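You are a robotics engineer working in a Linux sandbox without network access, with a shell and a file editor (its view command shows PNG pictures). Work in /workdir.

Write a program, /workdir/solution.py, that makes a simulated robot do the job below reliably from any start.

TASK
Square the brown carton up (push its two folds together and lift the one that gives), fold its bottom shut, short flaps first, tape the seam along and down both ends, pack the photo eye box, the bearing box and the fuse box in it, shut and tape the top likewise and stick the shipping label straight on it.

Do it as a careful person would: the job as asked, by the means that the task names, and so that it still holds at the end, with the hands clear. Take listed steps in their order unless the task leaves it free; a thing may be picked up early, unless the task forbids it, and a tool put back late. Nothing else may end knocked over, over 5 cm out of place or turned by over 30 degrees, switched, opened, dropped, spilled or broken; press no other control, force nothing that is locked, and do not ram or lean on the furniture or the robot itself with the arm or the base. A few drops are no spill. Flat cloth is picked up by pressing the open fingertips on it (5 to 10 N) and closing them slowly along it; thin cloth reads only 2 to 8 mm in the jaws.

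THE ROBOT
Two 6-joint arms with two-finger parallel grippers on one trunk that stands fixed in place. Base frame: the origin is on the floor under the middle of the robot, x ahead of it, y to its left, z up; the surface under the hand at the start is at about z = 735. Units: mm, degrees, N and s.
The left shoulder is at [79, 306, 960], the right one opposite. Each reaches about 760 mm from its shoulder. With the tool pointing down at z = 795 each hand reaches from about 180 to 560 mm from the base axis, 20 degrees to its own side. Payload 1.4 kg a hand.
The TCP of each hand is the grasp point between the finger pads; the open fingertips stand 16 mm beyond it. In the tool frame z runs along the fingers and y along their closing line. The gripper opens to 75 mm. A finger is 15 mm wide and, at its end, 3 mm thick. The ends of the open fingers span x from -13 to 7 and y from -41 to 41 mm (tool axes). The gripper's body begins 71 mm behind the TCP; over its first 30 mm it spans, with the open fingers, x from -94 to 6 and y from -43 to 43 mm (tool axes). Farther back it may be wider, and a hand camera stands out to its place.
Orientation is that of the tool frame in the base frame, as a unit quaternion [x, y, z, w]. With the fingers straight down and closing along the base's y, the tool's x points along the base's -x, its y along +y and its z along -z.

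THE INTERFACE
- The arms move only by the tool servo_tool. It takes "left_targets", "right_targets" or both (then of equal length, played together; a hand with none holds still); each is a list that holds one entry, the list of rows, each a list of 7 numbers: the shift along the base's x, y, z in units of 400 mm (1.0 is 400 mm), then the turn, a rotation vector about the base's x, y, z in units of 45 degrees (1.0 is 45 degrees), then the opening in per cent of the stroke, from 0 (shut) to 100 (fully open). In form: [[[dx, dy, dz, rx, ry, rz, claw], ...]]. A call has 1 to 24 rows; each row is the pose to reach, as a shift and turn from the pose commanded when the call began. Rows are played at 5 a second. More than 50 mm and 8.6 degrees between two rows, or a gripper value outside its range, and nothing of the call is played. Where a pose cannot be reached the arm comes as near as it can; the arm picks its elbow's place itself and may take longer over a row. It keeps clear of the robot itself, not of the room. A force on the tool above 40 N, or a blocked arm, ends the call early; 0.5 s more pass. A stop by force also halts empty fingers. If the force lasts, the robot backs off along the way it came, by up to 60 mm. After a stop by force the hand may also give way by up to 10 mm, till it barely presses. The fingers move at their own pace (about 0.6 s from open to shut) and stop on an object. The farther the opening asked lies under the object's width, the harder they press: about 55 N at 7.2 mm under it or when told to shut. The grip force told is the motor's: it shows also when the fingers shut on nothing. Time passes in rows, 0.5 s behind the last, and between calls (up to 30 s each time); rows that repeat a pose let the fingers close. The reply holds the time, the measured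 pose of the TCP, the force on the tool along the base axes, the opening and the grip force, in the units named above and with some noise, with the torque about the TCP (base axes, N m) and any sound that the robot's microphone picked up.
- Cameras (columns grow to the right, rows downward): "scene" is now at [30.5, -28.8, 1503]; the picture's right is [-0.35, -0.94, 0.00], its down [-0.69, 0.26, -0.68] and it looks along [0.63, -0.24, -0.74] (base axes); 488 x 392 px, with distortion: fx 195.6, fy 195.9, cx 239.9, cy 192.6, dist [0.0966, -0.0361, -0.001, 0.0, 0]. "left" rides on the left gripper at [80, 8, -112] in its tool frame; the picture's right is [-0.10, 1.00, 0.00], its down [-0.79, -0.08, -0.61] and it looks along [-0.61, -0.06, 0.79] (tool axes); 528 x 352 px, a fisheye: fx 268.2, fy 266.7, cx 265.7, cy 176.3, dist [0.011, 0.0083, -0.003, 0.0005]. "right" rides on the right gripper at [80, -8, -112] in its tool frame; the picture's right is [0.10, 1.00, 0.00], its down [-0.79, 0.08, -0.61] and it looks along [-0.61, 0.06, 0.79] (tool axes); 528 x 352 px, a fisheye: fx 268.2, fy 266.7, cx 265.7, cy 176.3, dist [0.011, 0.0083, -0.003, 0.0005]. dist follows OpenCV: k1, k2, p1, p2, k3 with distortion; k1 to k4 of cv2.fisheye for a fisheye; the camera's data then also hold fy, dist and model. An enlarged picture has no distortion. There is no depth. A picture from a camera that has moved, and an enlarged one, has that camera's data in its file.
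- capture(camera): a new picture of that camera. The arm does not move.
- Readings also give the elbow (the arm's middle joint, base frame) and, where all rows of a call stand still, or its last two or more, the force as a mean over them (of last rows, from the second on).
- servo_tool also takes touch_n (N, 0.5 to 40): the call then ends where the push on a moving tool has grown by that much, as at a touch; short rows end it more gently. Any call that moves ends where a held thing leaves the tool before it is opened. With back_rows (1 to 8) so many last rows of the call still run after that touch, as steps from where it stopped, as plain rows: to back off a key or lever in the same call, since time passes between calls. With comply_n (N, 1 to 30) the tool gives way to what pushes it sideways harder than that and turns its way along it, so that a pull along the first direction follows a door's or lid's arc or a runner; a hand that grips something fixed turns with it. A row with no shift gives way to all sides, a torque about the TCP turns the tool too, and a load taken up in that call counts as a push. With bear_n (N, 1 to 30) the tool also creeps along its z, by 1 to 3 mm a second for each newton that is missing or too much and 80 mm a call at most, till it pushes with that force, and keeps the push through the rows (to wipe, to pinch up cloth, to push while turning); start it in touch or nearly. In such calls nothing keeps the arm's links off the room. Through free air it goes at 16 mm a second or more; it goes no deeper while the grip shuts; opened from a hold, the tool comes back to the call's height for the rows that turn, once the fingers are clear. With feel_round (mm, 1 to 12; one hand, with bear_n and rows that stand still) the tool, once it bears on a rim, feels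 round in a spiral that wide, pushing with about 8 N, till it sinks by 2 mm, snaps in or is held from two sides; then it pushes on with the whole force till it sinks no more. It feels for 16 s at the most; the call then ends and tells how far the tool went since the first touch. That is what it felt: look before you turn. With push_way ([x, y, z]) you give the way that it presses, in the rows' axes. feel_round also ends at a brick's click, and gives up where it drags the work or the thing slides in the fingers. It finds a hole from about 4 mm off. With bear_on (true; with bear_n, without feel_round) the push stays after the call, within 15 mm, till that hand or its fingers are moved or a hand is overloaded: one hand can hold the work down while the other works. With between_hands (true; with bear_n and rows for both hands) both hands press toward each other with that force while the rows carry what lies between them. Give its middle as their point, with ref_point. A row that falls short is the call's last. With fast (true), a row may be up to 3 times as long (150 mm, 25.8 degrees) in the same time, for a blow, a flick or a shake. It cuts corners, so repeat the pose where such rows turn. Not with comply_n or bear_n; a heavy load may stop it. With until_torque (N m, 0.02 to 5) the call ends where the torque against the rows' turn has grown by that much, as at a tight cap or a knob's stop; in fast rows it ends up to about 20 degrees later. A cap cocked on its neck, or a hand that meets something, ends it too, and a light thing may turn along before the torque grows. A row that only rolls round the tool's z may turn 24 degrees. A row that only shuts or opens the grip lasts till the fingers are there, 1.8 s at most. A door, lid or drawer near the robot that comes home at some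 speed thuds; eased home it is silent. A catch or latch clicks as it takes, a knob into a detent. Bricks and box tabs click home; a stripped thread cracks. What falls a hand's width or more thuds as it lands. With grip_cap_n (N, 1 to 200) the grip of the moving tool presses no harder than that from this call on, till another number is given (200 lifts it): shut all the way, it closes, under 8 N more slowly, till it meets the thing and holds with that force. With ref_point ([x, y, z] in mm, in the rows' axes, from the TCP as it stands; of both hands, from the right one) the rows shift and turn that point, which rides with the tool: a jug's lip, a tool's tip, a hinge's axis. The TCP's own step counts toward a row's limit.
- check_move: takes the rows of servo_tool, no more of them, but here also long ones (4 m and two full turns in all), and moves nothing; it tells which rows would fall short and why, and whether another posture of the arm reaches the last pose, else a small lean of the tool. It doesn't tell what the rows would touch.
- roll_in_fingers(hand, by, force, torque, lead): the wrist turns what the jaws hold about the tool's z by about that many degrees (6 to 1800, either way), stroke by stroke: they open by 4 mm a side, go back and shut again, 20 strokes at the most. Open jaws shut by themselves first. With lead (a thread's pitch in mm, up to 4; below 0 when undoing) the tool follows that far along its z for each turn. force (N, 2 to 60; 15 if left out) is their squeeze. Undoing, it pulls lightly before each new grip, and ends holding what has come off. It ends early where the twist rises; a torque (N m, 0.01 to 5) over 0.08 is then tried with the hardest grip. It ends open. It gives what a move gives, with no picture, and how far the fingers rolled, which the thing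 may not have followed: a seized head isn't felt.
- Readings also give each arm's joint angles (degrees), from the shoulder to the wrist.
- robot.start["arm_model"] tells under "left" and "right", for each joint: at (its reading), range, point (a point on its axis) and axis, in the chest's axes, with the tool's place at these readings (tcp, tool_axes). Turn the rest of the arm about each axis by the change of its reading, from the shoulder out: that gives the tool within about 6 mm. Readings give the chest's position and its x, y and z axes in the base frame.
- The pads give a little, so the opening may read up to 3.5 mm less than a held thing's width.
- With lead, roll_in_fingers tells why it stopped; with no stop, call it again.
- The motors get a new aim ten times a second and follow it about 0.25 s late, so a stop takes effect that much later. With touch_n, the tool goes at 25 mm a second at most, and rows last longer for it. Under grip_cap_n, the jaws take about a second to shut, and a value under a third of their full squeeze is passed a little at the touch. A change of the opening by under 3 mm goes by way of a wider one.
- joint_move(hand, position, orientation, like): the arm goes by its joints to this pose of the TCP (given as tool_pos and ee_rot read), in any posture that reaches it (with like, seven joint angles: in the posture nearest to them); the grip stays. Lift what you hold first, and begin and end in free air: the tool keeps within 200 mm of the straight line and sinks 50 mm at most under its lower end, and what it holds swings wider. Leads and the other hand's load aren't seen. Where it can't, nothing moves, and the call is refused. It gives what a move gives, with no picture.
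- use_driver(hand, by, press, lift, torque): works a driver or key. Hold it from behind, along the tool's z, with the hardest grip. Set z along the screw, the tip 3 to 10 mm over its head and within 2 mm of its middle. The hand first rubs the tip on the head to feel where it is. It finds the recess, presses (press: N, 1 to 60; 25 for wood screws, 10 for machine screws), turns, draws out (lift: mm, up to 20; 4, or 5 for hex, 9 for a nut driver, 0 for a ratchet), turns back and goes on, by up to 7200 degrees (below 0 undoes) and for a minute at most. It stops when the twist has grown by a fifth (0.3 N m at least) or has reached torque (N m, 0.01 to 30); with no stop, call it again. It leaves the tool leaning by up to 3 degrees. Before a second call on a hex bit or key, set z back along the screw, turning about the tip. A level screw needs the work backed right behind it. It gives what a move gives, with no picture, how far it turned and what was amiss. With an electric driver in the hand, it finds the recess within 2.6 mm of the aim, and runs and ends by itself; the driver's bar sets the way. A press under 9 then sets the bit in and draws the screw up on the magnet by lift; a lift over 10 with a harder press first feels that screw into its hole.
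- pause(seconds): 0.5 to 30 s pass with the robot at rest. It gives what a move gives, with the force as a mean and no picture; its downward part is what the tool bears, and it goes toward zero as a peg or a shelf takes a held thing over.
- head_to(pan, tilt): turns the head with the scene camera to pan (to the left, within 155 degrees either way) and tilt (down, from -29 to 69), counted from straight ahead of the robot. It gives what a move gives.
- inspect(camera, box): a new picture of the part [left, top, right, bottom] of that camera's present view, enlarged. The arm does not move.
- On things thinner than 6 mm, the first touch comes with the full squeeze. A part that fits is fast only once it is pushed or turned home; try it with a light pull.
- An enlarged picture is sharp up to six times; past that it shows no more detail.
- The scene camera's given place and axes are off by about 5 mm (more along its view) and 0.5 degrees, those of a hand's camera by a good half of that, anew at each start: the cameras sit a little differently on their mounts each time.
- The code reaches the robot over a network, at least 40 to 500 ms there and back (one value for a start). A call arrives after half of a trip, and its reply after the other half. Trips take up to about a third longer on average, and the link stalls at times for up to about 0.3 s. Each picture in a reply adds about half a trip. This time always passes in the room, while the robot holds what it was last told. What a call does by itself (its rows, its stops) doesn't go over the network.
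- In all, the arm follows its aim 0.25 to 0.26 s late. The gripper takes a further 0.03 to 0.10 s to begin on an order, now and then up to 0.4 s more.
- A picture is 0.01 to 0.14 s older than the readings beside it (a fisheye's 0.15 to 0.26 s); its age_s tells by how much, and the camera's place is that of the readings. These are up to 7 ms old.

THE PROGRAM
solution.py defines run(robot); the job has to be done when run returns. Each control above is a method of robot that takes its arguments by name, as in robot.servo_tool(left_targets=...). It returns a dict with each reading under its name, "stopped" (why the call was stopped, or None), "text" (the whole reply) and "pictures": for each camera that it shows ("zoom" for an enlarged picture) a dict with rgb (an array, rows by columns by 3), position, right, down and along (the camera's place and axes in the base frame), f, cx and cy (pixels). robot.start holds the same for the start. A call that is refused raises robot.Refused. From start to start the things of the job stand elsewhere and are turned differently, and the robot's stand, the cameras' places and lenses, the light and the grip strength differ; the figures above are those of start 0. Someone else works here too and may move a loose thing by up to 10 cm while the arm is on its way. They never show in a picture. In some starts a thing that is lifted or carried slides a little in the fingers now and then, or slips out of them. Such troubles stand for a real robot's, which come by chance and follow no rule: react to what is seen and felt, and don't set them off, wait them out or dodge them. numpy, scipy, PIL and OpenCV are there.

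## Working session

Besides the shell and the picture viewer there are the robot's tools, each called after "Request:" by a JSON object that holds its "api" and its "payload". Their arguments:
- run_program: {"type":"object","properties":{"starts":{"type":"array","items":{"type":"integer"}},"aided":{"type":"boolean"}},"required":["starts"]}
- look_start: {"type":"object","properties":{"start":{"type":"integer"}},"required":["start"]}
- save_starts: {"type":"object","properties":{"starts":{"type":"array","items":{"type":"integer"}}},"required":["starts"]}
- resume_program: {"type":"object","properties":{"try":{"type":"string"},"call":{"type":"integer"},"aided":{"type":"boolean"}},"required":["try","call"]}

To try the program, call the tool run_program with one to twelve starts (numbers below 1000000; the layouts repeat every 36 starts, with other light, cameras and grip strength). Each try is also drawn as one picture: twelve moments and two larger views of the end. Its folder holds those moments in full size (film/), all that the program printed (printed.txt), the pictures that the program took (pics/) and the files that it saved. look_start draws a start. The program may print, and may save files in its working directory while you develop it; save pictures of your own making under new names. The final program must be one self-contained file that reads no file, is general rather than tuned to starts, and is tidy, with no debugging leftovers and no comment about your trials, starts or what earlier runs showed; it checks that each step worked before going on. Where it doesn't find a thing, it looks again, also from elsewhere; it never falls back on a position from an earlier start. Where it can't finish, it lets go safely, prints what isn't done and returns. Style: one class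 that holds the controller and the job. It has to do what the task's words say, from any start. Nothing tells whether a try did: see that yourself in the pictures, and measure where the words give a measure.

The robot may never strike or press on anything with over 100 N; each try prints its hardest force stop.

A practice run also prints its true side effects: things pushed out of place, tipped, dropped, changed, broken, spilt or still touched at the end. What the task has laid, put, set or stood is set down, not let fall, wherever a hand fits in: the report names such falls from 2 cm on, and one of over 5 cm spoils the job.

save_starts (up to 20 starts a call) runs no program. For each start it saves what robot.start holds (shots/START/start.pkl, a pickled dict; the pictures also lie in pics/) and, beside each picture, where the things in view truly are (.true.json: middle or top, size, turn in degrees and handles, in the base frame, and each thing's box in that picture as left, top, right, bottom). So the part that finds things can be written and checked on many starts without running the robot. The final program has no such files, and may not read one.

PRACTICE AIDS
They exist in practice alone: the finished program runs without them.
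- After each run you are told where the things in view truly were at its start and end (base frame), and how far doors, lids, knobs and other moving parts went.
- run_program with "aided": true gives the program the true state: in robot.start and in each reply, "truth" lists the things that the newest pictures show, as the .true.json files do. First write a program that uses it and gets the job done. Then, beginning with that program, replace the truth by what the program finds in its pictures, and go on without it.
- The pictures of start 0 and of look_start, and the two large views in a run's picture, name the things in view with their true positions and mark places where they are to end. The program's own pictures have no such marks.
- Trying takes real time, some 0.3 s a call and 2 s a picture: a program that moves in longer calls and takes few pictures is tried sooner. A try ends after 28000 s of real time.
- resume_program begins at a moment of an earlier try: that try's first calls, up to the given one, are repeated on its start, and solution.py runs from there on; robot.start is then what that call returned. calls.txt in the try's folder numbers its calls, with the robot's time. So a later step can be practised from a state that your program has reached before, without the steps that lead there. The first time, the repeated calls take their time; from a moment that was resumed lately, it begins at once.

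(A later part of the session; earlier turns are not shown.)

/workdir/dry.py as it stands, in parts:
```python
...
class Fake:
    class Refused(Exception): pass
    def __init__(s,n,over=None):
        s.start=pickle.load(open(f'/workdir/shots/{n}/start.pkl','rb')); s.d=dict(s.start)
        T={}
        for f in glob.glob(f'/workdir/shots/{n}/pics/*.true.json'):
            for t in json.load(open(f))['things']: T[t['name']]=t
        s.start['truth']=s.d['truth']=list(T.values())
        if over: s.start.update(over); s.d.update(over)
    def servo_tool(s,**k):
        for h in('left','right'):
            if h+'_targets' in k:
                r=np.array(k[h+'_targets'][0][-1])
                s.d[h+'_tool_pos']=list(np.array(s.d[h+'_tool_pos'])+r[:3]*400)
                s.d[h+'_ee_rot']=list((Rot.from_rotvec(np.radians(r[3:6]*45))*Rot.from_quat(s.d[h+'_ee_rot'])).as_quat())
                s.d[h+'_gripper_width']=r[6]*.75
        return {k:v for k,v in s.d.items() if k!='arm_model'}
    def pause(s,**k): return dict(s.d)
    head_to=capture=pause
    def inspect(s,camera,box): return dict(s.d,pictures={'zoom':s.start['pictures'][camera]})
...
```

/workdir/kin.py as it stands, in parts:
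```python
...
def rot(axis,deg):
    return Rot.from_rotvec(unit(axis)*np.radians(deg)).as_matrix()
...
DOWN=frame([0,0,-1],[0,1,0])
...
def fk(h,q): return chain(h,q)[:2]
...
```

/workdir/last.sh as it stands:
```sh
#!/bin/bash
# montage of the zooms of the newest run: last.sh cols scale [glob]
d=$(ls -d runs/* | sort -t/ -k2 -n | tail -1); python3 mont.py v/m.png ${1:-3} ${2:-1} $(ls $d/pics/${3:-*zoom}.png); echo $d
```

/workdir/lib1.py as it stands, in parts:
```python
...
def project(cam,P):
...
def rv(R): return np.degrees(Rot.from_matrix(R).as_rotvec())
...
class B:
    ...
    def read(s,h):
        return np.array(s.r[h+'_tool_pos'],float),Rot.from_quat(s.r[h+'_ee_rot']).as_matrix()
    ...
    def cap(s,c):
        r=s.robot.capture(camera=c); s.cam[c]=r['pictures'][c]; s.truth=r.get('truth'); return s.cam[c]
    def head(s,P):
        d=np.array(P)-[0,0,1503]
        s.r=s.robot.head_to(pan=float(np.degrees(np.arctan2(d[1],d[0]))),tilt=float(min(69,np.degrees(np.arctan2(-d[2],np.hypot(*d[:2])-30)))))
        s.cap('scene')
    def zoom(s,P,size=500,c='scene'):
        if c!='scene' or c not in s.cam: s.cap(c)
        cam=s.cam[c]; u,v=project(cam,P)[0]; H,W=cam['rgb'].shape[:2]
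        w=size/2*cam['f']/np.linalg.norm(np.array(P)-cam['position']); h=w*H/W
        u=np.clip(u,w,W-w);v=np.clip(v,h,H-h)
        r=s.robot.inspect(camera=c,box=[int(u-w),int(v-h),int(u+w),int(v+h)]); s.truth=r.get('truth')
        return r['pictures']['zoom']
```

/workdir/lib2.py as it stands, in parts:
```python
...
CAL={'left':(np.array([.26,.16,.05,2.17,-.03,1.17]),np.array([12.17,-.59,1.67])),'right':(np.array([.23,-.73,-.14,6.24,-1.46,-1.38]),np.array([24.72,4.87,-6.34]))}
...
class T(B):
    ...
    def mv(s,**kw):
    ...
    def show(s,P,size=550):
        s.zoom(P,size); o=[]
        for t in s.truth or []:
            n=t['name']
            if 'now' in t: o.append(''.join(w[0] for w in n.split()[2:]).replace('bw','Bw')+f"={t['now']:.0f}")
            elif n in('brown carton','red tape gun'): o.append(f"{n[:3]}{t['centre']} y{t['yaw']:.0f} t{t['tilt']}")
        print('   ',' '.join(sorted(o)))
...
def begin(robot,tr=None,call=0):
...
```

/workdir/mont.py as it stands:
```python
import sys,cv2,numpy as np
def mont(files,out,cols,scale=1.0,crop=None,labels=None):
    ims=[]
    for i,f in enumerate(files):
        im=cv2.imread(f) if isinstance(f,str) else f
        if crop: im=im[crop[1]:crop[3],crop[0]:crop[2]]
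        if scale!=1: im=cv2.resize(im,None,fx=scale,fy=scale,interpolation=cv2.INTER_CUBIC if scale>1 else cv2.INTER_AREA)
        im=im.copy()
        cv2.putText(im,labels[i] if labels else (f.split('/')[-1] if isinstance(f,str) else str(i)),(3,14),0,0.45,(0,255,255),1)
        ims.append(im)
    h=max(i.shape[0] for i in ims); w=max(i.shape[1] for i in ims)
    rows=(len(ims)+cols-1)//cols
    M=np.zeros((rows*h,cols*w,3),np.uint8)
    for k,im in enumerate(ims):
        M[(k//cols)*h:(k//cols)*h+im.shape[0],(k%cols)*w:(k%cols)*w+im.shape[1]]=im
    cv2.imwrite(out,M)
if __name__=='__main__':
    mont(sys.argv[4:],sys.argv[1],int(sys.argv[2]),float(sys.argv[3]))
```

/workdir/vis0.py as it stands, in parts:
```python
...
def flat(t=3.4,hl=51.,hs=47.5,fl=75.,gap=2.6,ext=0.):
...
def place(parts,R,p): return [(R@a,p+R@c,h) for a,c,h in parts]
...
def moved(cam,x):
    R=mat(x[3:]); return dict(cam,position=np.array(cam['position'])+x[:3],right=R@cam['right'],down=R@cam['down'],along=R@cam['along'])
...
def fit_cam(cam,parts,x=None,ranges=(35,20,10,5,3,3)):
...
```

Request:
{"api": "resume_program", "payload": {"try": "009_start28", "call": 6, "aided": true}}

```text
start 28: the program ran to its end; ended at 33 s after 16 calls; force stops 0; side effects: eye pack is still touched; picture: runs/013_start28/film.png
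truly, at the start (base frame, mm): brown carton middle [411.0, -125.0, 737.0], turned -90.0 degrees; photo eye box middle [493.0, 99.0, 754.0], turned -95.0 degrees; brown carton inside top [366.0, -125.0, 813.0], turned -90.0 degrees; bearing box middle [540.0, 239.0, 750.0], turned 59.0 degrees; fuse box middle [364.0, 247.0, 748.0], turned 115.0 degrees; shipping label middle [586.0, 125.0, 810.0], turned -90.0 degrees; brown carton left bottom flap middle [326.0, -90.0, 743.0], turned to 0.0 degrees (shut 90.0, open 0.0); brown carton front bottom flap middle [322.0, -125.0, 737.0], turned to 0.0 degrees (shut 90.0, open 0.0); brown carton left wall middle [411.0, -90.0, 743.0], turned to 2.0 degrees (shut 90.0, open 0.0); brown carton back bottom flap middle [322.0, -275.0, 746.0], turned to 0.0 degrees (shut 90.0, open 0.0); brown carton left top flap middle [496.0, -90.0, 743.0], turned to 0.0 degrees (shut 90.0, open 0.0); brown carton back wall middle [411.0, -275.0, 746.0], turned to 178.0 degrees (shut 90.0, open 0.0); brown carton front top flap middle [500.0, -125.0, 737.0], turned to 0.0 degrees (shut 90.0, open 0.0); brown carton back top flap middle [500.0, -275.0, 746.0], turned to 0.0 degrees (shut 90.0, open 0.0); label feeder middle [612.0, 125.0, 772.0], turned -90.0 degrees
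truly, at the end (base frame, mm): brown carton middle [412.0, -125.0, 737.0], turned -90.0 degrees; photo eye box middle [495.0, 107.0, 754.0], turned -95.0 degrees; brown carton inside top [367.0, -125.0, 813.0], turned -90.0 degrees; bearing box middle [540.0, 239.0, 750.0], turned 59.0 degrees; fuse box middle [364.0, 247.0, 748.0], turned 115.0 degrees; shipping label middle [586.0, 125.0, 810.0], turned -90.0 degrees; brown carton left wall middle [412.0, -75.0, 784.0], turned to 36.1 degrees (shut 90.0, open 0.0); brown carton back wall middle [411.0, -246.0, 829.0], turned to 143.9 degrees (shut 90.0, open 0.0); brown carton left top flap middle [497.0, -75.0, 784.0], turned to 0.0 degrees (shut 90.0, open 0.0); brown carton left bottom flap middle [327.0, -74.0, 784.0], turned to 0.0 degrees (shut 90.0, open 0.0); brown carton right wall middle [411.0, -297.0, 781.0], turned to 36.1 degrees (shut 90.0, open 0.0); brown carton back top flap middle [500.0, -247.0, 829.0], turned to 0.0 degrees (shut 90.0, open 0.0); brown carton back bottom flap middle [322.0, -246.0, 829.0], turned to 0.0 degrees (shut 90.0, open 0.0); brown carton right top flap middle [496.0, -297.0, 781.0], turned to -0.0 degrees (shut 90.0, open 0.0); brown carton right bottom flap middle [326.0, -296.0, 781.0], turned to -0.0 degrees (shut 90.0, open 0.0); brown carton front top flap middle [501.0, -126.0, 737.0], turned to 0.1 degrees (shut 90.0, open 0.0)
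truly, parts that move: brown carton left bottom flap turns from 90 (shut) to 0 (open) degrees: 0 at the start, 0 to 0 on the way, 0 at the end; brown carton front bottom flap turns from 90 (shut) to 0 (open) degrees: 0 at the start, 0 to 0 on the way, 0 at the end; brown carton left wall turns from 90 (shut) to 0 (open) degrees: 2 at the start, 2 to 94.5 on the way, 36.1 at the end; brown carton back bottom flap turns from 90 (shut) to 0 (open) degrees: 0 at the start, 0 to 0 on the way, 0 at the end; brown carton left top flap turns from 90 (shut) to 0 (open) degrees: 0 at the start, 0 to 0 on the way, 0 at the end; brown carton back wall turns from 90 (shut) to 0 (open) degrees: 178 at the start, 85.5 to 178 on the way, 143.9 at the end; brown carton front top flap turns from 90 (shut) to 0 (open) degrees: 0 at the start, 0 to 0.1 on the way, 0.1 at the end; brown carton back top flap turns from 90 (shut) to 0 (open) degrees: 0 at the start, 0 to 0 on the way, 0 at the end
12s l [410.5  -9.3 736.9] e[-0. -1. -0.] F[ 0. -1. -1.] w0 r [ 409.9 -394.1  738.7] e[-1.  2. -2.] F[ 2. -1. -0.] w0
14s l [411.3 -15.6 737.4] e[0. 2. 1.] F[-1.  2.  0.] w0 r [ 411.  -385.3  740.8] e[-0. -2. -2.] F[ 2. -2. -0.] w0
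16s l [412.7 -18.1 737.5] e[ 2. -1.  1.] F[1. 9. 0.] w0 r [ 407.2 -381.1  743.1] e[-4.  2. -1.] F[  1. -10.  -1.] w0
18s l [413.8 -20.2 738.4] e[ 3. -3.  2.] F[-1. 16. -0.] w0 r [ 405.6 -379.1  749.9] e[-5.  4.  1.] F[  0. -16.   0.] w0
    Bw=175 bbf=0 bro[412.0, -124.0, 737.0] y-91 t0 btf=0 ftf=0 lbf=0 ltf=0 lw=5 rbf=-0 red[440.0, -536.0, 764.0] y10 t0 rw=5
20s l [414.6 -22.1 738.9] e[ 4. -5.  2.] F[ 3. 19. -0.] w0 r [ 403.8 -377.7  755.6] e[-7.  5.  2.] F[ -0. -19.   1.] w0
    Bw=173 bbf=0 bro[412.0, -125.0, 737.0] y-91 t0 btf=0 ftf=0 lbf=0 ltf=0 lw=7 rbf=-0 red[440.0, -536.0, 764.0] y10 t0 rw=7
23s l [413.8 -18.2 737.4] e[ 3. -1.  1.] F[ 2.  7. -2.] w0 r [ 403.9 -377.5  784.9] e[-7. -3. -4.] F[-2. -7.  0.] w0
    Bw=168 bbf=0 bro[411.0, -125.0, 741.0] y-91 t2 btf=0 fbf=0 ftf=0 lbf=0 ltf=0 lw=12 rbf=-0 rw=12
26s l [413.8 -11.2 735.7] e[ 3.  6. -1.] F[-1.  3.  0.] w0 r [ 414.1 -316.4  864.1] e[ 3. -7. -3.] F[ 3. -5.  1.] w0
    Bw=126 bbf=0 bro[415.0, -121.0, 739.0] y-90 t1 btf=0 fbf=0 ftf=0 lbf=0 ltf=0 lw=54 rbf=-0 rw=54
28s l [414.7 -18.4 740.2] e[ 4. -1.  4.] F[0. 2. 2.] w0 r [ 410.5 -231.2  890.1] e[-1.  4.  4.] F[ 1. -3.  1.] w0
    Bw=86 bbf=0 bro[413.0, -128.0, 740.0] y-91 t2 btf=0 ftf=0 lbf=0 ltf=0 lw=94 rbf=-0 rtf=-0 rw=94
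== call 20 
32s l [414.4   2.8 743. ] e[ 3. -7.  6.] F[-1. -1.  1.] w0 r [ 411.2 -328.9  891.6] e[0. 1. 2.] F[-0.  1.  0.] w0
    Bw=144 bbf=0 bro[412.0, -125.0, 737.0] y-90 t0 btf=0 fbf=0 ftf=0 lbf=0 ltf=0 lw=36 rbf=-0 rw=36
```

```bash
cd /workdir; ./last.sh 3 1
```

```text
runs/013_start28
```

View /workdir/v/m.png

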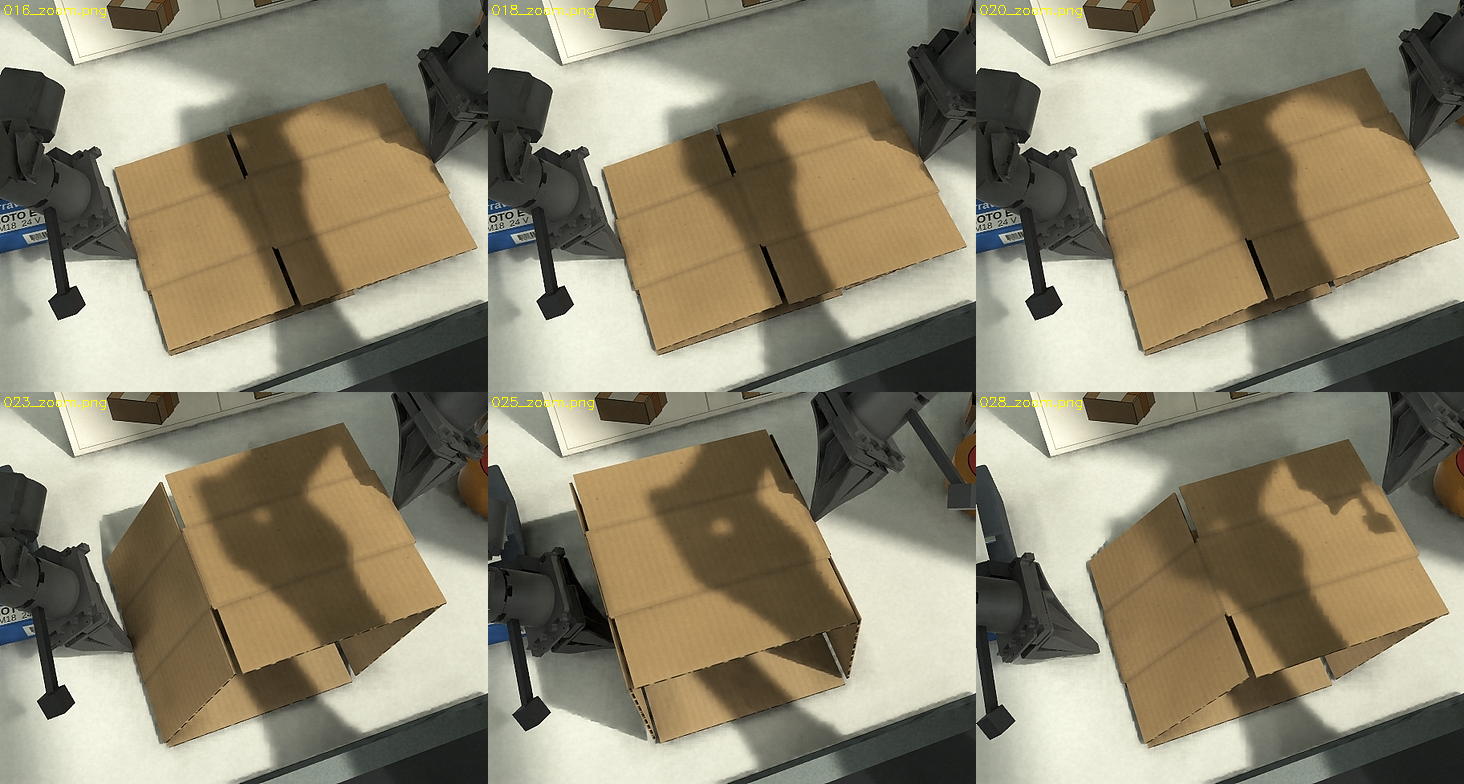

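```bash
cd /workdir
cat > a4.py <<'E'
from vis0 import *
import json
from mont import mont
def load(f):
    c=json.load(open(f+'.json')); c['rgb']=cv2.imread(f+'.png')[...,::-1]; return c
parts=place(flat(),rot(Z,-82),np.array([459,-256,735.]))
G=np.array([474,-583,0.]);R=rot(Z,12)
ims=[]
for full,zm in (('003_right','004_zoom'),('007_right','008_zoom'),('010_right','011_zoom'),('020_scene','021_zoom')):
    try: c=load('runs/007_start0/pics/'+full)
    except Exception as e: print(e); continue
    z=load('runs/007_start0/pics/'+zm)
    x,e,n,t=fit_cam(c if 'right' in full else z,parts); print(full,x,e,n,t[1])
    z=moved(z if full[:3]!='003' else c,x)
    for h in (793,736):
        s=2.4
        u,v=np.meshgrid(np.arange(-180,180,1/s),np.arange(90,-90,-1/s))
        P=G+np.stack([u,v,0*u+h],-1).reshape(-1,3)@R.T
        uv=project(z,P).reshape(*u.shape,2).astype(np.float32)
        im=cv2.remap(z['rgb'],uv[...,0],uv[...,1],cv2.INTER_CUBIC)[...,::-1].copy()
        for a in range(-150,151,50):
            for bb in range(-50,51,50): cv2.drawMarker(im,(int((a+180)*s),int((90-bb)*s)),(255,255,0),0,9)
        ims.append(im)
mont(ims,'v/m.png',2,1)
E
ls runs/007_start0/pics/*.png | xargs -n1 basename | tr '\n' ' '; python3 a4.py
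```

```text
000_left.png 000_right.png 000_scene.png 003_right.png 004_zoom.png 007_right.png 008_zoom.png 010_right.png 011_zoom.png 015_right.png 016_zoom.png 020_scene.png 021_zoom.png 003_right [-3.8 -0.5 -4.2  3.6  3.1 -4.9] 0.06566563328723588 20 [20.4 20.  20.4 10.5  4.1 12.1]Traceback (most recent call last):
  File "/workdir/a4.py", line 13, in <module>
    x,e,n,t=fit_cam(c if 'right' in full else z,parts); print(full,x,e,n,t[1])
            ~~~~~~~^^^^^^^^^^^^^^^^^^^^^^^^^^^^^^^^^^^
  File "/workdir/vis0.py", line 82, in fit_cam
    c=moved(cam,x);I,Pl,uv,n=silhouette(c,parts);d,ok=search(c,uv,n,rg)
                                                      ~~~~~~^^^^^^^^^^^
  File "/workdir/vis0.py", line 73, in search
    G=np.array([np.correlate(r,k,'same') for r in A]); G[:,:6]=0;G[:,-6:]=0; G=np.nan_to_num(G)
                                                       ~^^^^^^
IndexError: too many indices for array: array is 1-dimensional, but 2 were indexed
```

View /workdir/v/m.png

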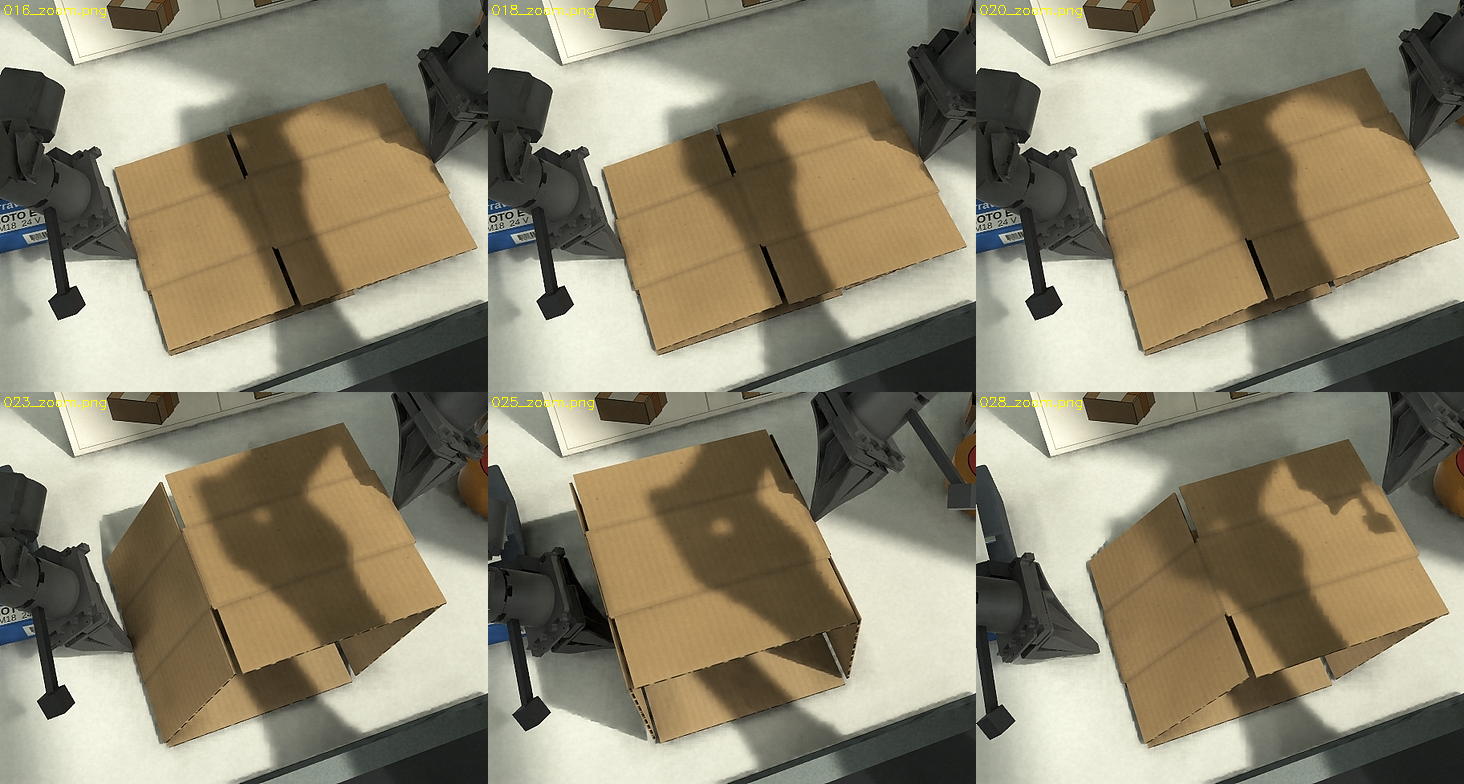

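```bash
cd /workdir; cat > t.py <<'E'
def run(robot):
    b=begin(robot,'013_start28',22)
    C=np.array([411,-110,800.])
    RL=rot(Y,-38)@rot(Z,-90)@DOWN
    b.mv(left=[([400,20,860],),([230,0,860],rot(Y,-25)@rot(Z,-60)@DOWN),([250,-150,790],RL),([294,-150,750],)],right=([411,-385,810],rot(X,40)@DOWN),hold=1)
    b.mv(left=([294,-150,738],RL,0,[0,0,-8]),step=8,hold=2)
    Bh=np.array([411,-235,738.5])
    def at(th,r=135,f=2.5):
        c,s=np.cos(np.radians(th)),np.sin(np.radians(th)); n=np.array([0,s,c])
        return (Bh+r*np.array([0,-c,s])-n*4,rot(X,np.interp(th,[30,90,150],[60,45,5]))@DOWN,0,n*f)
    b.show(C)
    for top,back in ((115,50),(135,60),(150,70),(165,80)):
        b.mv(right=[at(t) for t in range(top-70,top+1,10)],step=15,hold=2); b.show(C)
        b.mv(right=[at(t,f=0) for t in range(top,back-1,-10)],step=15,hold=2); b.show(C); b.mark()
    b.end()
E
cat kin.py lib1.py lib2.py t.py > solution.py; python3 dry.py 28 | tail -1; tail -2 runs/013_start28/calls.txt
```

```text
== call 43 
21 32.3 s servo_tool
22 32.5 s inspect
```

Request:
{"api": "resume_program", "payload": {"try": "013_start28", "call": 22, "aided": true}}

```text
start 28: the program ran to its end; ended at 74 s after 21 calls; force stops 0; side effects: none; picture: runs/014_start28/film.png
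truly, at the start (base frame, mm): brown carton middle [411.0, -125.0, 737.0], turned -90.0 degrees; photo eye box middle [493.0, 99.0, 754.0], turned -95.0 degrees; brown carton inside top [366.0, -125.0, 813.0], turned -90.0 degrees; bearing box middle [540.0, 239.0, 750.0], turned 59.0 degrees; fuse box middle [364.0, 247.0, 748.0], turned 115.0 degrees; shipping label middle [586.0, 125.0, 810.0], turned -90.0 degrees; brown carton left bottom flap middle [326.0, -90.0, 743.0], turned to 0.0 degrees (shut 90.0, open 0.0); brown carton front bottom flap middle [322.0, -125.0, 737.0], turned to 0.0 degrees (shut 90.0, open 0.0); brown carton left wall middle [411.0, -90.0, 743.0], turned to 2.0 degrees (shut 90.0, open 0.0); brown carton back bottom flap middle [322.0, -275.0, 746.0], turned to 0.0 degrees (shut 90.0, open 0.0); brown carton left top flap middle [496.0, -90.0, 743.0], turned to 0.0 degrees (shut 90.0, open 0.0); brown carton back wall middle [411.0, -275.0, 746.0], turned to 178.0 degrees (shut 90.0, open 0.0); brown carton front top flap middle [500.0, -125.0, 737.0], turned to 0.0 degrees (shut 90.0, open 0.0); brown carton back top flap middle [500.0, -275.0, 746.0], turned to 0.0 degrees (shut 90.0, open 0.0); label feeder middle [612.0, 125.0, 772.0], turned -90.0 degrees
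truly, at the end (base frame, mm): brown carton middle [412.0, -105.0, 737.0], turned -91.0 degrees; photo eye box middle [495.0, 107.0, 754.0], turned -96.0 degrees; brown carton inside top [367.0, -104.0, 813.0], turned -91.0 degrees; bearing box middle [540.0, 239.0, 750.0], turned 59.0 degrees; fuse box middle [364.0, 247.0, 748.0], turned 115.0 degrees; shipping label middle [586.0, 125.0, 810.0], turned -90.0 degrees; brown carton back wall middle [411.0, -240.0, 804.0], turned to 155.0 degrees (shut 90.0, open 0.0); brown carton left bottom flap middle [327.0, -61.0, 772.0], turned to 0.0 degrees (shut 90.0, open 0.0); brown carton front bottom flap middle [323.0, -104.0, 737.0], turned to 0.0 degrees (shut 90.0, open 0.0); brown carton back top flap middle [499.0, -241.0, 804.0], turned to 0.0 degrees (shut 90.0, open 0.0); brown carton right wall middle [410.0, -284.0, 769.0], turned to 25.0 degrees (shut 90.0, open 0.0); brown carton back bottom flap middle [322.0, -240.0, 804.0], turned to 0.0 degrees (shut 90.0, open 0.0); brown carton right top flap middle [495.0, -284.0, 769.0], turned to -0.0 degrees (shut 90.0, open 0.0); brown carton right bottom flap middle [325.0, -283.0, 769.0], turned to -0.0 degrees (shut 90.0, open 0.0); brown carton left wall middle [412.0, -62.0, 772.0], turned to 25.0 degrees (shut 90.0, open 0.0); brown carton front top flap middle [501.0, -105.0, 737.0], turned to 0.1 degrees (shut 90.0, open 0.0)
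truly, parts that move: brown carton left bottom flap turns from 90 (shut) to 0 (open) degrees: 0 at the start, 0 to 0 on the way, 0 at the end; brown carton front bottom flap turns from 90 (shut) to 0 (open) degrees: 0 at the start, 0 to 0 on the way, 0 at the end; brown carton left wall turns from 90 (shut) to 0 (open) degrees: 2 at the start, 2 to 94.5 on the way, 25 at the end; brown carton back bottom flap turns from 90 (shut) to 0 (open) degrees: 0 at the start, 0 to 0 on the way, 0 at the end; brown carton left top flap turns from 90 (shut) to 0 (open) degrees: 0 at the start, 0 to 0 on the way, 0 at the end; brown carton back wall turns from 90 (shut) to 0 (open) degrees: 178 at the start, 85.5 to 178 on the way, 155 at the end; brown carton front top flap turns from 90 (shut) to 0 (open) degrees: 0 at the start, 0 to 0.1 on the way, 0.1 at the end; brown carton back top flap turns from 90 (shut) to 0 (open) degrees: 0 at the start, 0 to 0 on the way, 0 at the end
["left hand out of reach, approached as far as the arm can: row 22 (row 22: the arm would meet the robot's body; short by 25.0 mm and 5.0 degrees)"]
["left hand out of reach, approached as far as the arm can: row 1 (row 1: the arm would meet the robot's body; short by 28.0 mm and 0.0 degrees)"]
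38s l [ 244.9 -101.5  813.3] e[-49.  48.  63.] F[-0.  3.  0.] w0 r [ 412.1 -383.8  812.9] e[1. 1. 3.] F[-0.  0.  1.] w0
["left hand out of reach, approached as far as the arm can: row 1 (row 1: the arm would meet the robot's body; short by 8.0 mm and 1.0 degrees)"]
39s l [ 244.9 -101.5  813.3] e[-49.  48.  75.] F[-1.  4.  0.] w0
    Bw=144 bbf=0 bro[412.0, -125.0, 737.0] y-90 t0 btf=0 fbf=0 lbf=0 ltf=0 lw=36 rbf=-0 red[440.0, -536.0, 764.0] y10 t0 rw=36
44s r [ 409.4 -173.5  861.4] e[-2.  8. -1.] F[ 0.  1. -1.] w0
    Bw=143 bbf=0 bro[412.0, -115.0, 737.0] y-90 t0 btf=0 fbf=0 ftf=0 lbf=0 ltf=0 lw=37 rbf=-0 rw=37
48s r [ 409.8 -315.1  847.6] e[-1.  1.  1.] F[-2.  2.  1.] w0
    Bw=143 bbf=0 bro[412.0, -115.0, 737.0] y-90 t0 btf=0 fbf=0 ftf=0 lbf=0 lw=37 rbf=-0 red[440.0, -536.0, 764.0] y10 t0 rw=37
== call 31 
52s r [ 409.6 -136.3  835.9] e[-1.  6. -1.] F[-1. -1.  0.] w0
    Bw=143 bbf=0 bro[412.0, -115.0, 737.0] y-90 t0 btf=0 fbf=0 ftf=0 lbf=0 ltf=0 lw=37 rbf=-0 rw=37
56s r [ 409.8 -295.7  859. ] e[-1. -0. -0.] F[-4.  3.  0.] w0
    Bw=143 bbf=0 bro[412.0, -115.0, 737.0] y-90 t0 btf=0 fbf=0 ftf=0 lbf=0 lw=37 rbf=-0 red[440.0, -536.0, 764.0] y10 t0 rw=37
== call 35 
61s r [ 411.5 -114.7  806.5] e[ 0.  5. -3.] F[-1. -1. -0.] w0
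    Bw=153 bbf=0 bro[412.0, -105.0, 737.0] y-91 t0 btf=0 fbf=0 lbf=0 ltf=0 lw=27 rbf=-0 rw=27
66s r [ 410. -285.  864.] e[-1. -0. -0.] F[-1.  0.  0.] w0
    Bw=153 bbf=0 bro[412.0, -105.0, 737.0] y-91 t0 btf=0 fbf=0 ftf=0 lbf=0 lw=27 rbf=-0 red[440.0, -536.0, 764.0] y10 t0 rw=27
== call 39 
['right hand out of reach, approached as far as the arm can: row 17 (row 17: the arm would meet the other arm; short by 5.0 mm and 1.0 degrees)']
70s r [ 411.2 -113.3  800. ] e[ 0. -8. 23.] F[-2. -1.  2.] w0
    Bw=155 bbf=0 bro[412.0, -105.0, 737.0] y-91 t0 btf=0 fbf=0 lbf=0 ltf=0 lw=25 rbf=-0 rw=25
74s r [ 412.9 -259.   901.3] e[ 2. -8. 29.] F[-2.  1.  1.] w0
    Bw=155 bbf=0 bro[412.0, -105.0, 737.0] y-91 t0 btf=0 fbf=0 ftf=0 lbf=0 ltf=0 lw=25 rbf=-0 rw=25
== call 43
```

```bash
cd /workdir; ./last.sh 5 .7
```

```text
runs/014_start28
```

View /workdir/v/m.png

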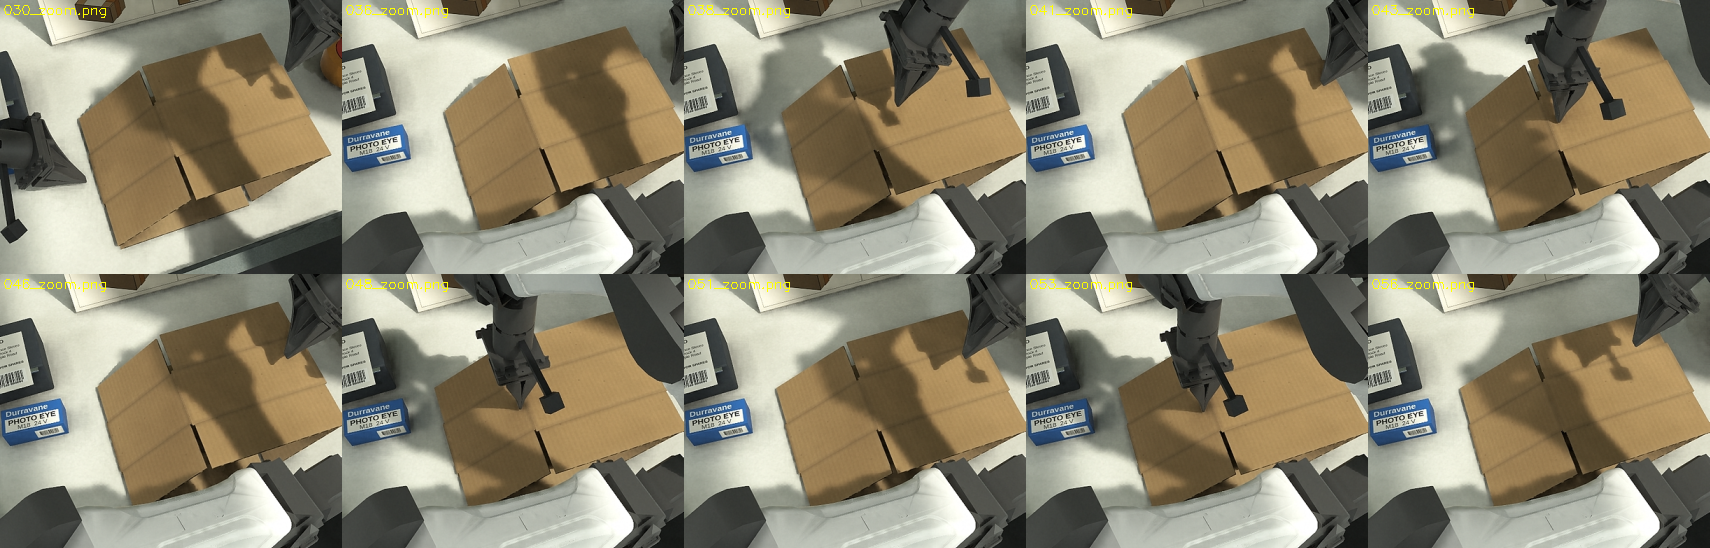

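```bash
cd /workdir
cat > t.py <<'E'
def chk(b,h,pts):
    rows=[[float(x) for x in list((p-b.cmd[h][0])/400)+list(rv(R@b.cmd[h][1].T)/45)+[100]] for p,R in pts]
    r=b.robot.check_move(**{h+'_targets':[rows]}); return r['text']
def run(robot):
    b=begin(robot)
    for z in (760,820,880,940):
        for y in (-100,):
            print(z,y,chk(b,'right',[(np.array([x,y,z]),DOWN) for x in range(330,90,-10)])[:700])
    print('T45',chk(b,'right',[(np.array([x,-100,780]),rot(Y,-45)@DOWN) for x in range(450,210,-10)])[:300])
    G=np.array([440,-536,764.]); Rg=rot(Z,10)
    b.mv(left=([300,250,950],DOWN),right=([380,-480,900],rot(Z,-30)@DOWN),hold=1)
    log=[]
    for p,yaw in (([470,-570,870],-30),([500,-540,860],-25),([400,-590,870],-40)):
        b.mv(right=(p,rot(Z,yaw)@rot(Y,-12)@DOWN),hold=2)
        log.append((b.read('right'),b.cap('right')))
    b.mv(right=([350,-250,950],DOWN),hold=1)
    b.head(G); log.append(b.zoom(G,400))
    pickle.dump(log,open('log.pkl','wb'))
    b.end()
E
sed -i 's/    head_to=capture=pause/    head_to=capture=check_move=pause/' dry.py
cat kin.py lib1.py lib2.py t.py > solution.py; python3 dry.py 28 2>&1| tail -1
```

```text
0s r [ 349.6 -250.1  950. ] e[-0. -0. -0.] F[-1. -0. -1.] w75
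```

Request:
{"api": "run_program", "payload": {"starts": [28], "aided": true}}

```text
start 28: the program ran to its end; ended at 15 s after 16 calls; force stops 0; side effects: none; picture: runs/015_start28/film.png
truly, at the start (base frame, mm): brown carton middle [411.0, -125.0, 737.0], turned -90.0 degrees; photo eye box middle [493.0, 99.0, 754.0], turned -95.0 degrees; brown carton inside top [366.0, -125.0, 813.0], turned -90.0 degrees; bearing box middle [540.0, 239.0, 750.0], turned 59.0 degrees; fuse box middle [364.0, 247.0, 748.0], turned 115.0 degrees; shipping label middle [586.0, 125.0, 810.0], turned -90.0 degrees; brown carton left bottom flap middle [326.0, -90.0, 743.0], turned to 0.0 degrees (shut 90.0, open 0.0); brown carton front bottom flap middle [322.0, -125.0, 737.0], turned to 0.0 degrees (shut 90.0, open 0.0); brown carton left wall middle [411.0, -90.0, 743.0], turned to 2.0 degrees (shut 90.0, open 0.0); brown carton back bottom flap middle [322.0, -275.0, 746.0], turned to 0.0 degrees (shut 90.0, open 0.0); brown carton left top flap middle [496.0, -90.0, 743.0], turned to 0.0 degrees (shut 90.0, open 0.0); brown carton back wall middle [411.0, -275.0, 746.0], turned to 178.0 degrees (shut 90.0, open 0.0); brown carton front top flap middle [500.0, -125.0, 737.0], turned to 0.0 degrees (shut 90.0, open 0.0); brown carton back top flap middle [500.0, -275.0, 746.0], turned to 0.0 degrees (shut 90.0, open 0.0); label feeder middle [612.0, 125.0, 772.0], turned -90.0 degrees
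truly, at the end (base frame, mm): brown carton middle [411.0, -125.0, 737.0], turned -90.0 degrees; photo eye box middle [493.0, 99.0, 754.0], turned -95.0 degrees; brown carton inside top [366.0, -125.0, 813.0], turned -90.0 degrees; bearing box middle [540.0, 239.0, 750.0], turned 59.0 degrees; fuse box middle [364.0, 247.0, 748.0], turned 115.0 degrees; shipping label middle [586.0, 125.0, 810.0], turned -90.0 degrees; brown carton back bottom flap middle [322.0, -275.0, 746.0], turned to 0.0 degrees (shut 90.0, open 0.0); brown carton back wall middle [411.0, -275.0, 746.0], turned to 178.0 degrees (shut 90.0, open 0.0); brown carton front bottom flap middle [322.0, -125.0, 737.0], turned to 0.0 degrees (shut 90.0, open 0.0); brown carton back top flap middle [500.0, -275.0, 746.0], turned to 0.0 degrees (shut 90.0, open 0.0); brown carton left bottom flap middle [326.0, -90.0, 743.0], turned to 0.0 degrees (shut 90.0, open 0.0); brown carton left wall middle [411.0, -90.0, 743.0], turned to 2.0 degrees (shut 90.0, open 0.0); brown carton front top flap middle [500.0, -125.0, 737.0], turned to 0.0 degrees (shut 90.0, open 0.0); brown carton left top flap middle [496.0, -90.0, 743.0], turned to 0.0 degrees (shut 90.0, open 0.0); red tape gun middle [440.0, -536.0, 764.0], turned 10.0 degrees; label feeder middle [612.0, 125.0, 772.0], turned -90.0 degrees
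truly, parts that move: brown carton left bottom flap turns from 90 (shut) to 0 (open) degrees: 0 at the start, 0 to 0 on the way, 0 at the end; brown carton front bottom flap turns from 90 (shut) to 0 (open) degrees: 0 at the start, 0 to 0 on the way, 0 at the end; brown carton left wall turns from 90 (shut) to 0 (open) degrees: 2 at the start, 2 to 2 on the way, 2 at the end; brown carton back bottom flap turns from 90 (shut) to 0 (open) degrees: 0 at the start, 0 to 0 on the way, 0 at the end; brown carton left top flap turns from 90 (shut) to 0 (open) degrees: 0 at the start, 0 to 0 on the way, 0 at the end; brown carton back wall turns from 90 (shut) to 0 (open) degrees: 178 at the start, 178 to 178 on the way, 178 at the end; brown carton front top flap turns from 90 (shut) to 0 (open) degrees: 0 at the start, 0 to 0 on the way, 0 at the end; brown carton back top flap turns from 90 (shut) to 0 (open) degrees: 0 at the start, 0 to 0 on the way, 0 at the end
760 -100 right hand would fall short: row 18, 19, 20, 21, 22, 23, 24 (row 18: the arm would meet the robot's body; short by 11.0 mm and 0.0 degrees; no clear posture reaches the last pose from here)
820 -100 right hand would fall short: row 18, 19, 20, 21, 22, 23, 24 (row 18: the arm would meet the robot's body; short by 11.0 mm and 0.0 degrees; no clear posture reaches the last pose from here)
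880 -100 every row is in reach
940 -100 every row is in reach
T45 right hand would fall short: row 14, 15, 16, 17, 18, 19, 20, 21, 22, 23, 24 (row 14: the arm would meet the robot's body; short by 4.0 mm and 0.0 degrees; no clear posture reaches the last pose from here)
4s l [298.8 249.6 950.5] e[-1. -0.  0.] F[0. 1. 0.] w75 r [ 378.  -480.8  900.8] e[-2. -1.  1.] F[ 3. -2.  2.] w75
6s r [ 470.2 -569.5  871.8] e[0. 1. 2.] F[-2.  2. -0.] w75
7s r [ 499.6 -538.8  860.9] e[-0.  1.  1.] F[-3.  2. -0.] w75
9s r [ 397.2 -587.6  867.7] e[-3.  2. -2.] F[ 2. -1.  0.] w75
13s r [ 349.3 -250.4  948.6] e[-1. -0. -1.] F[-2.  0. -1.] w75
```

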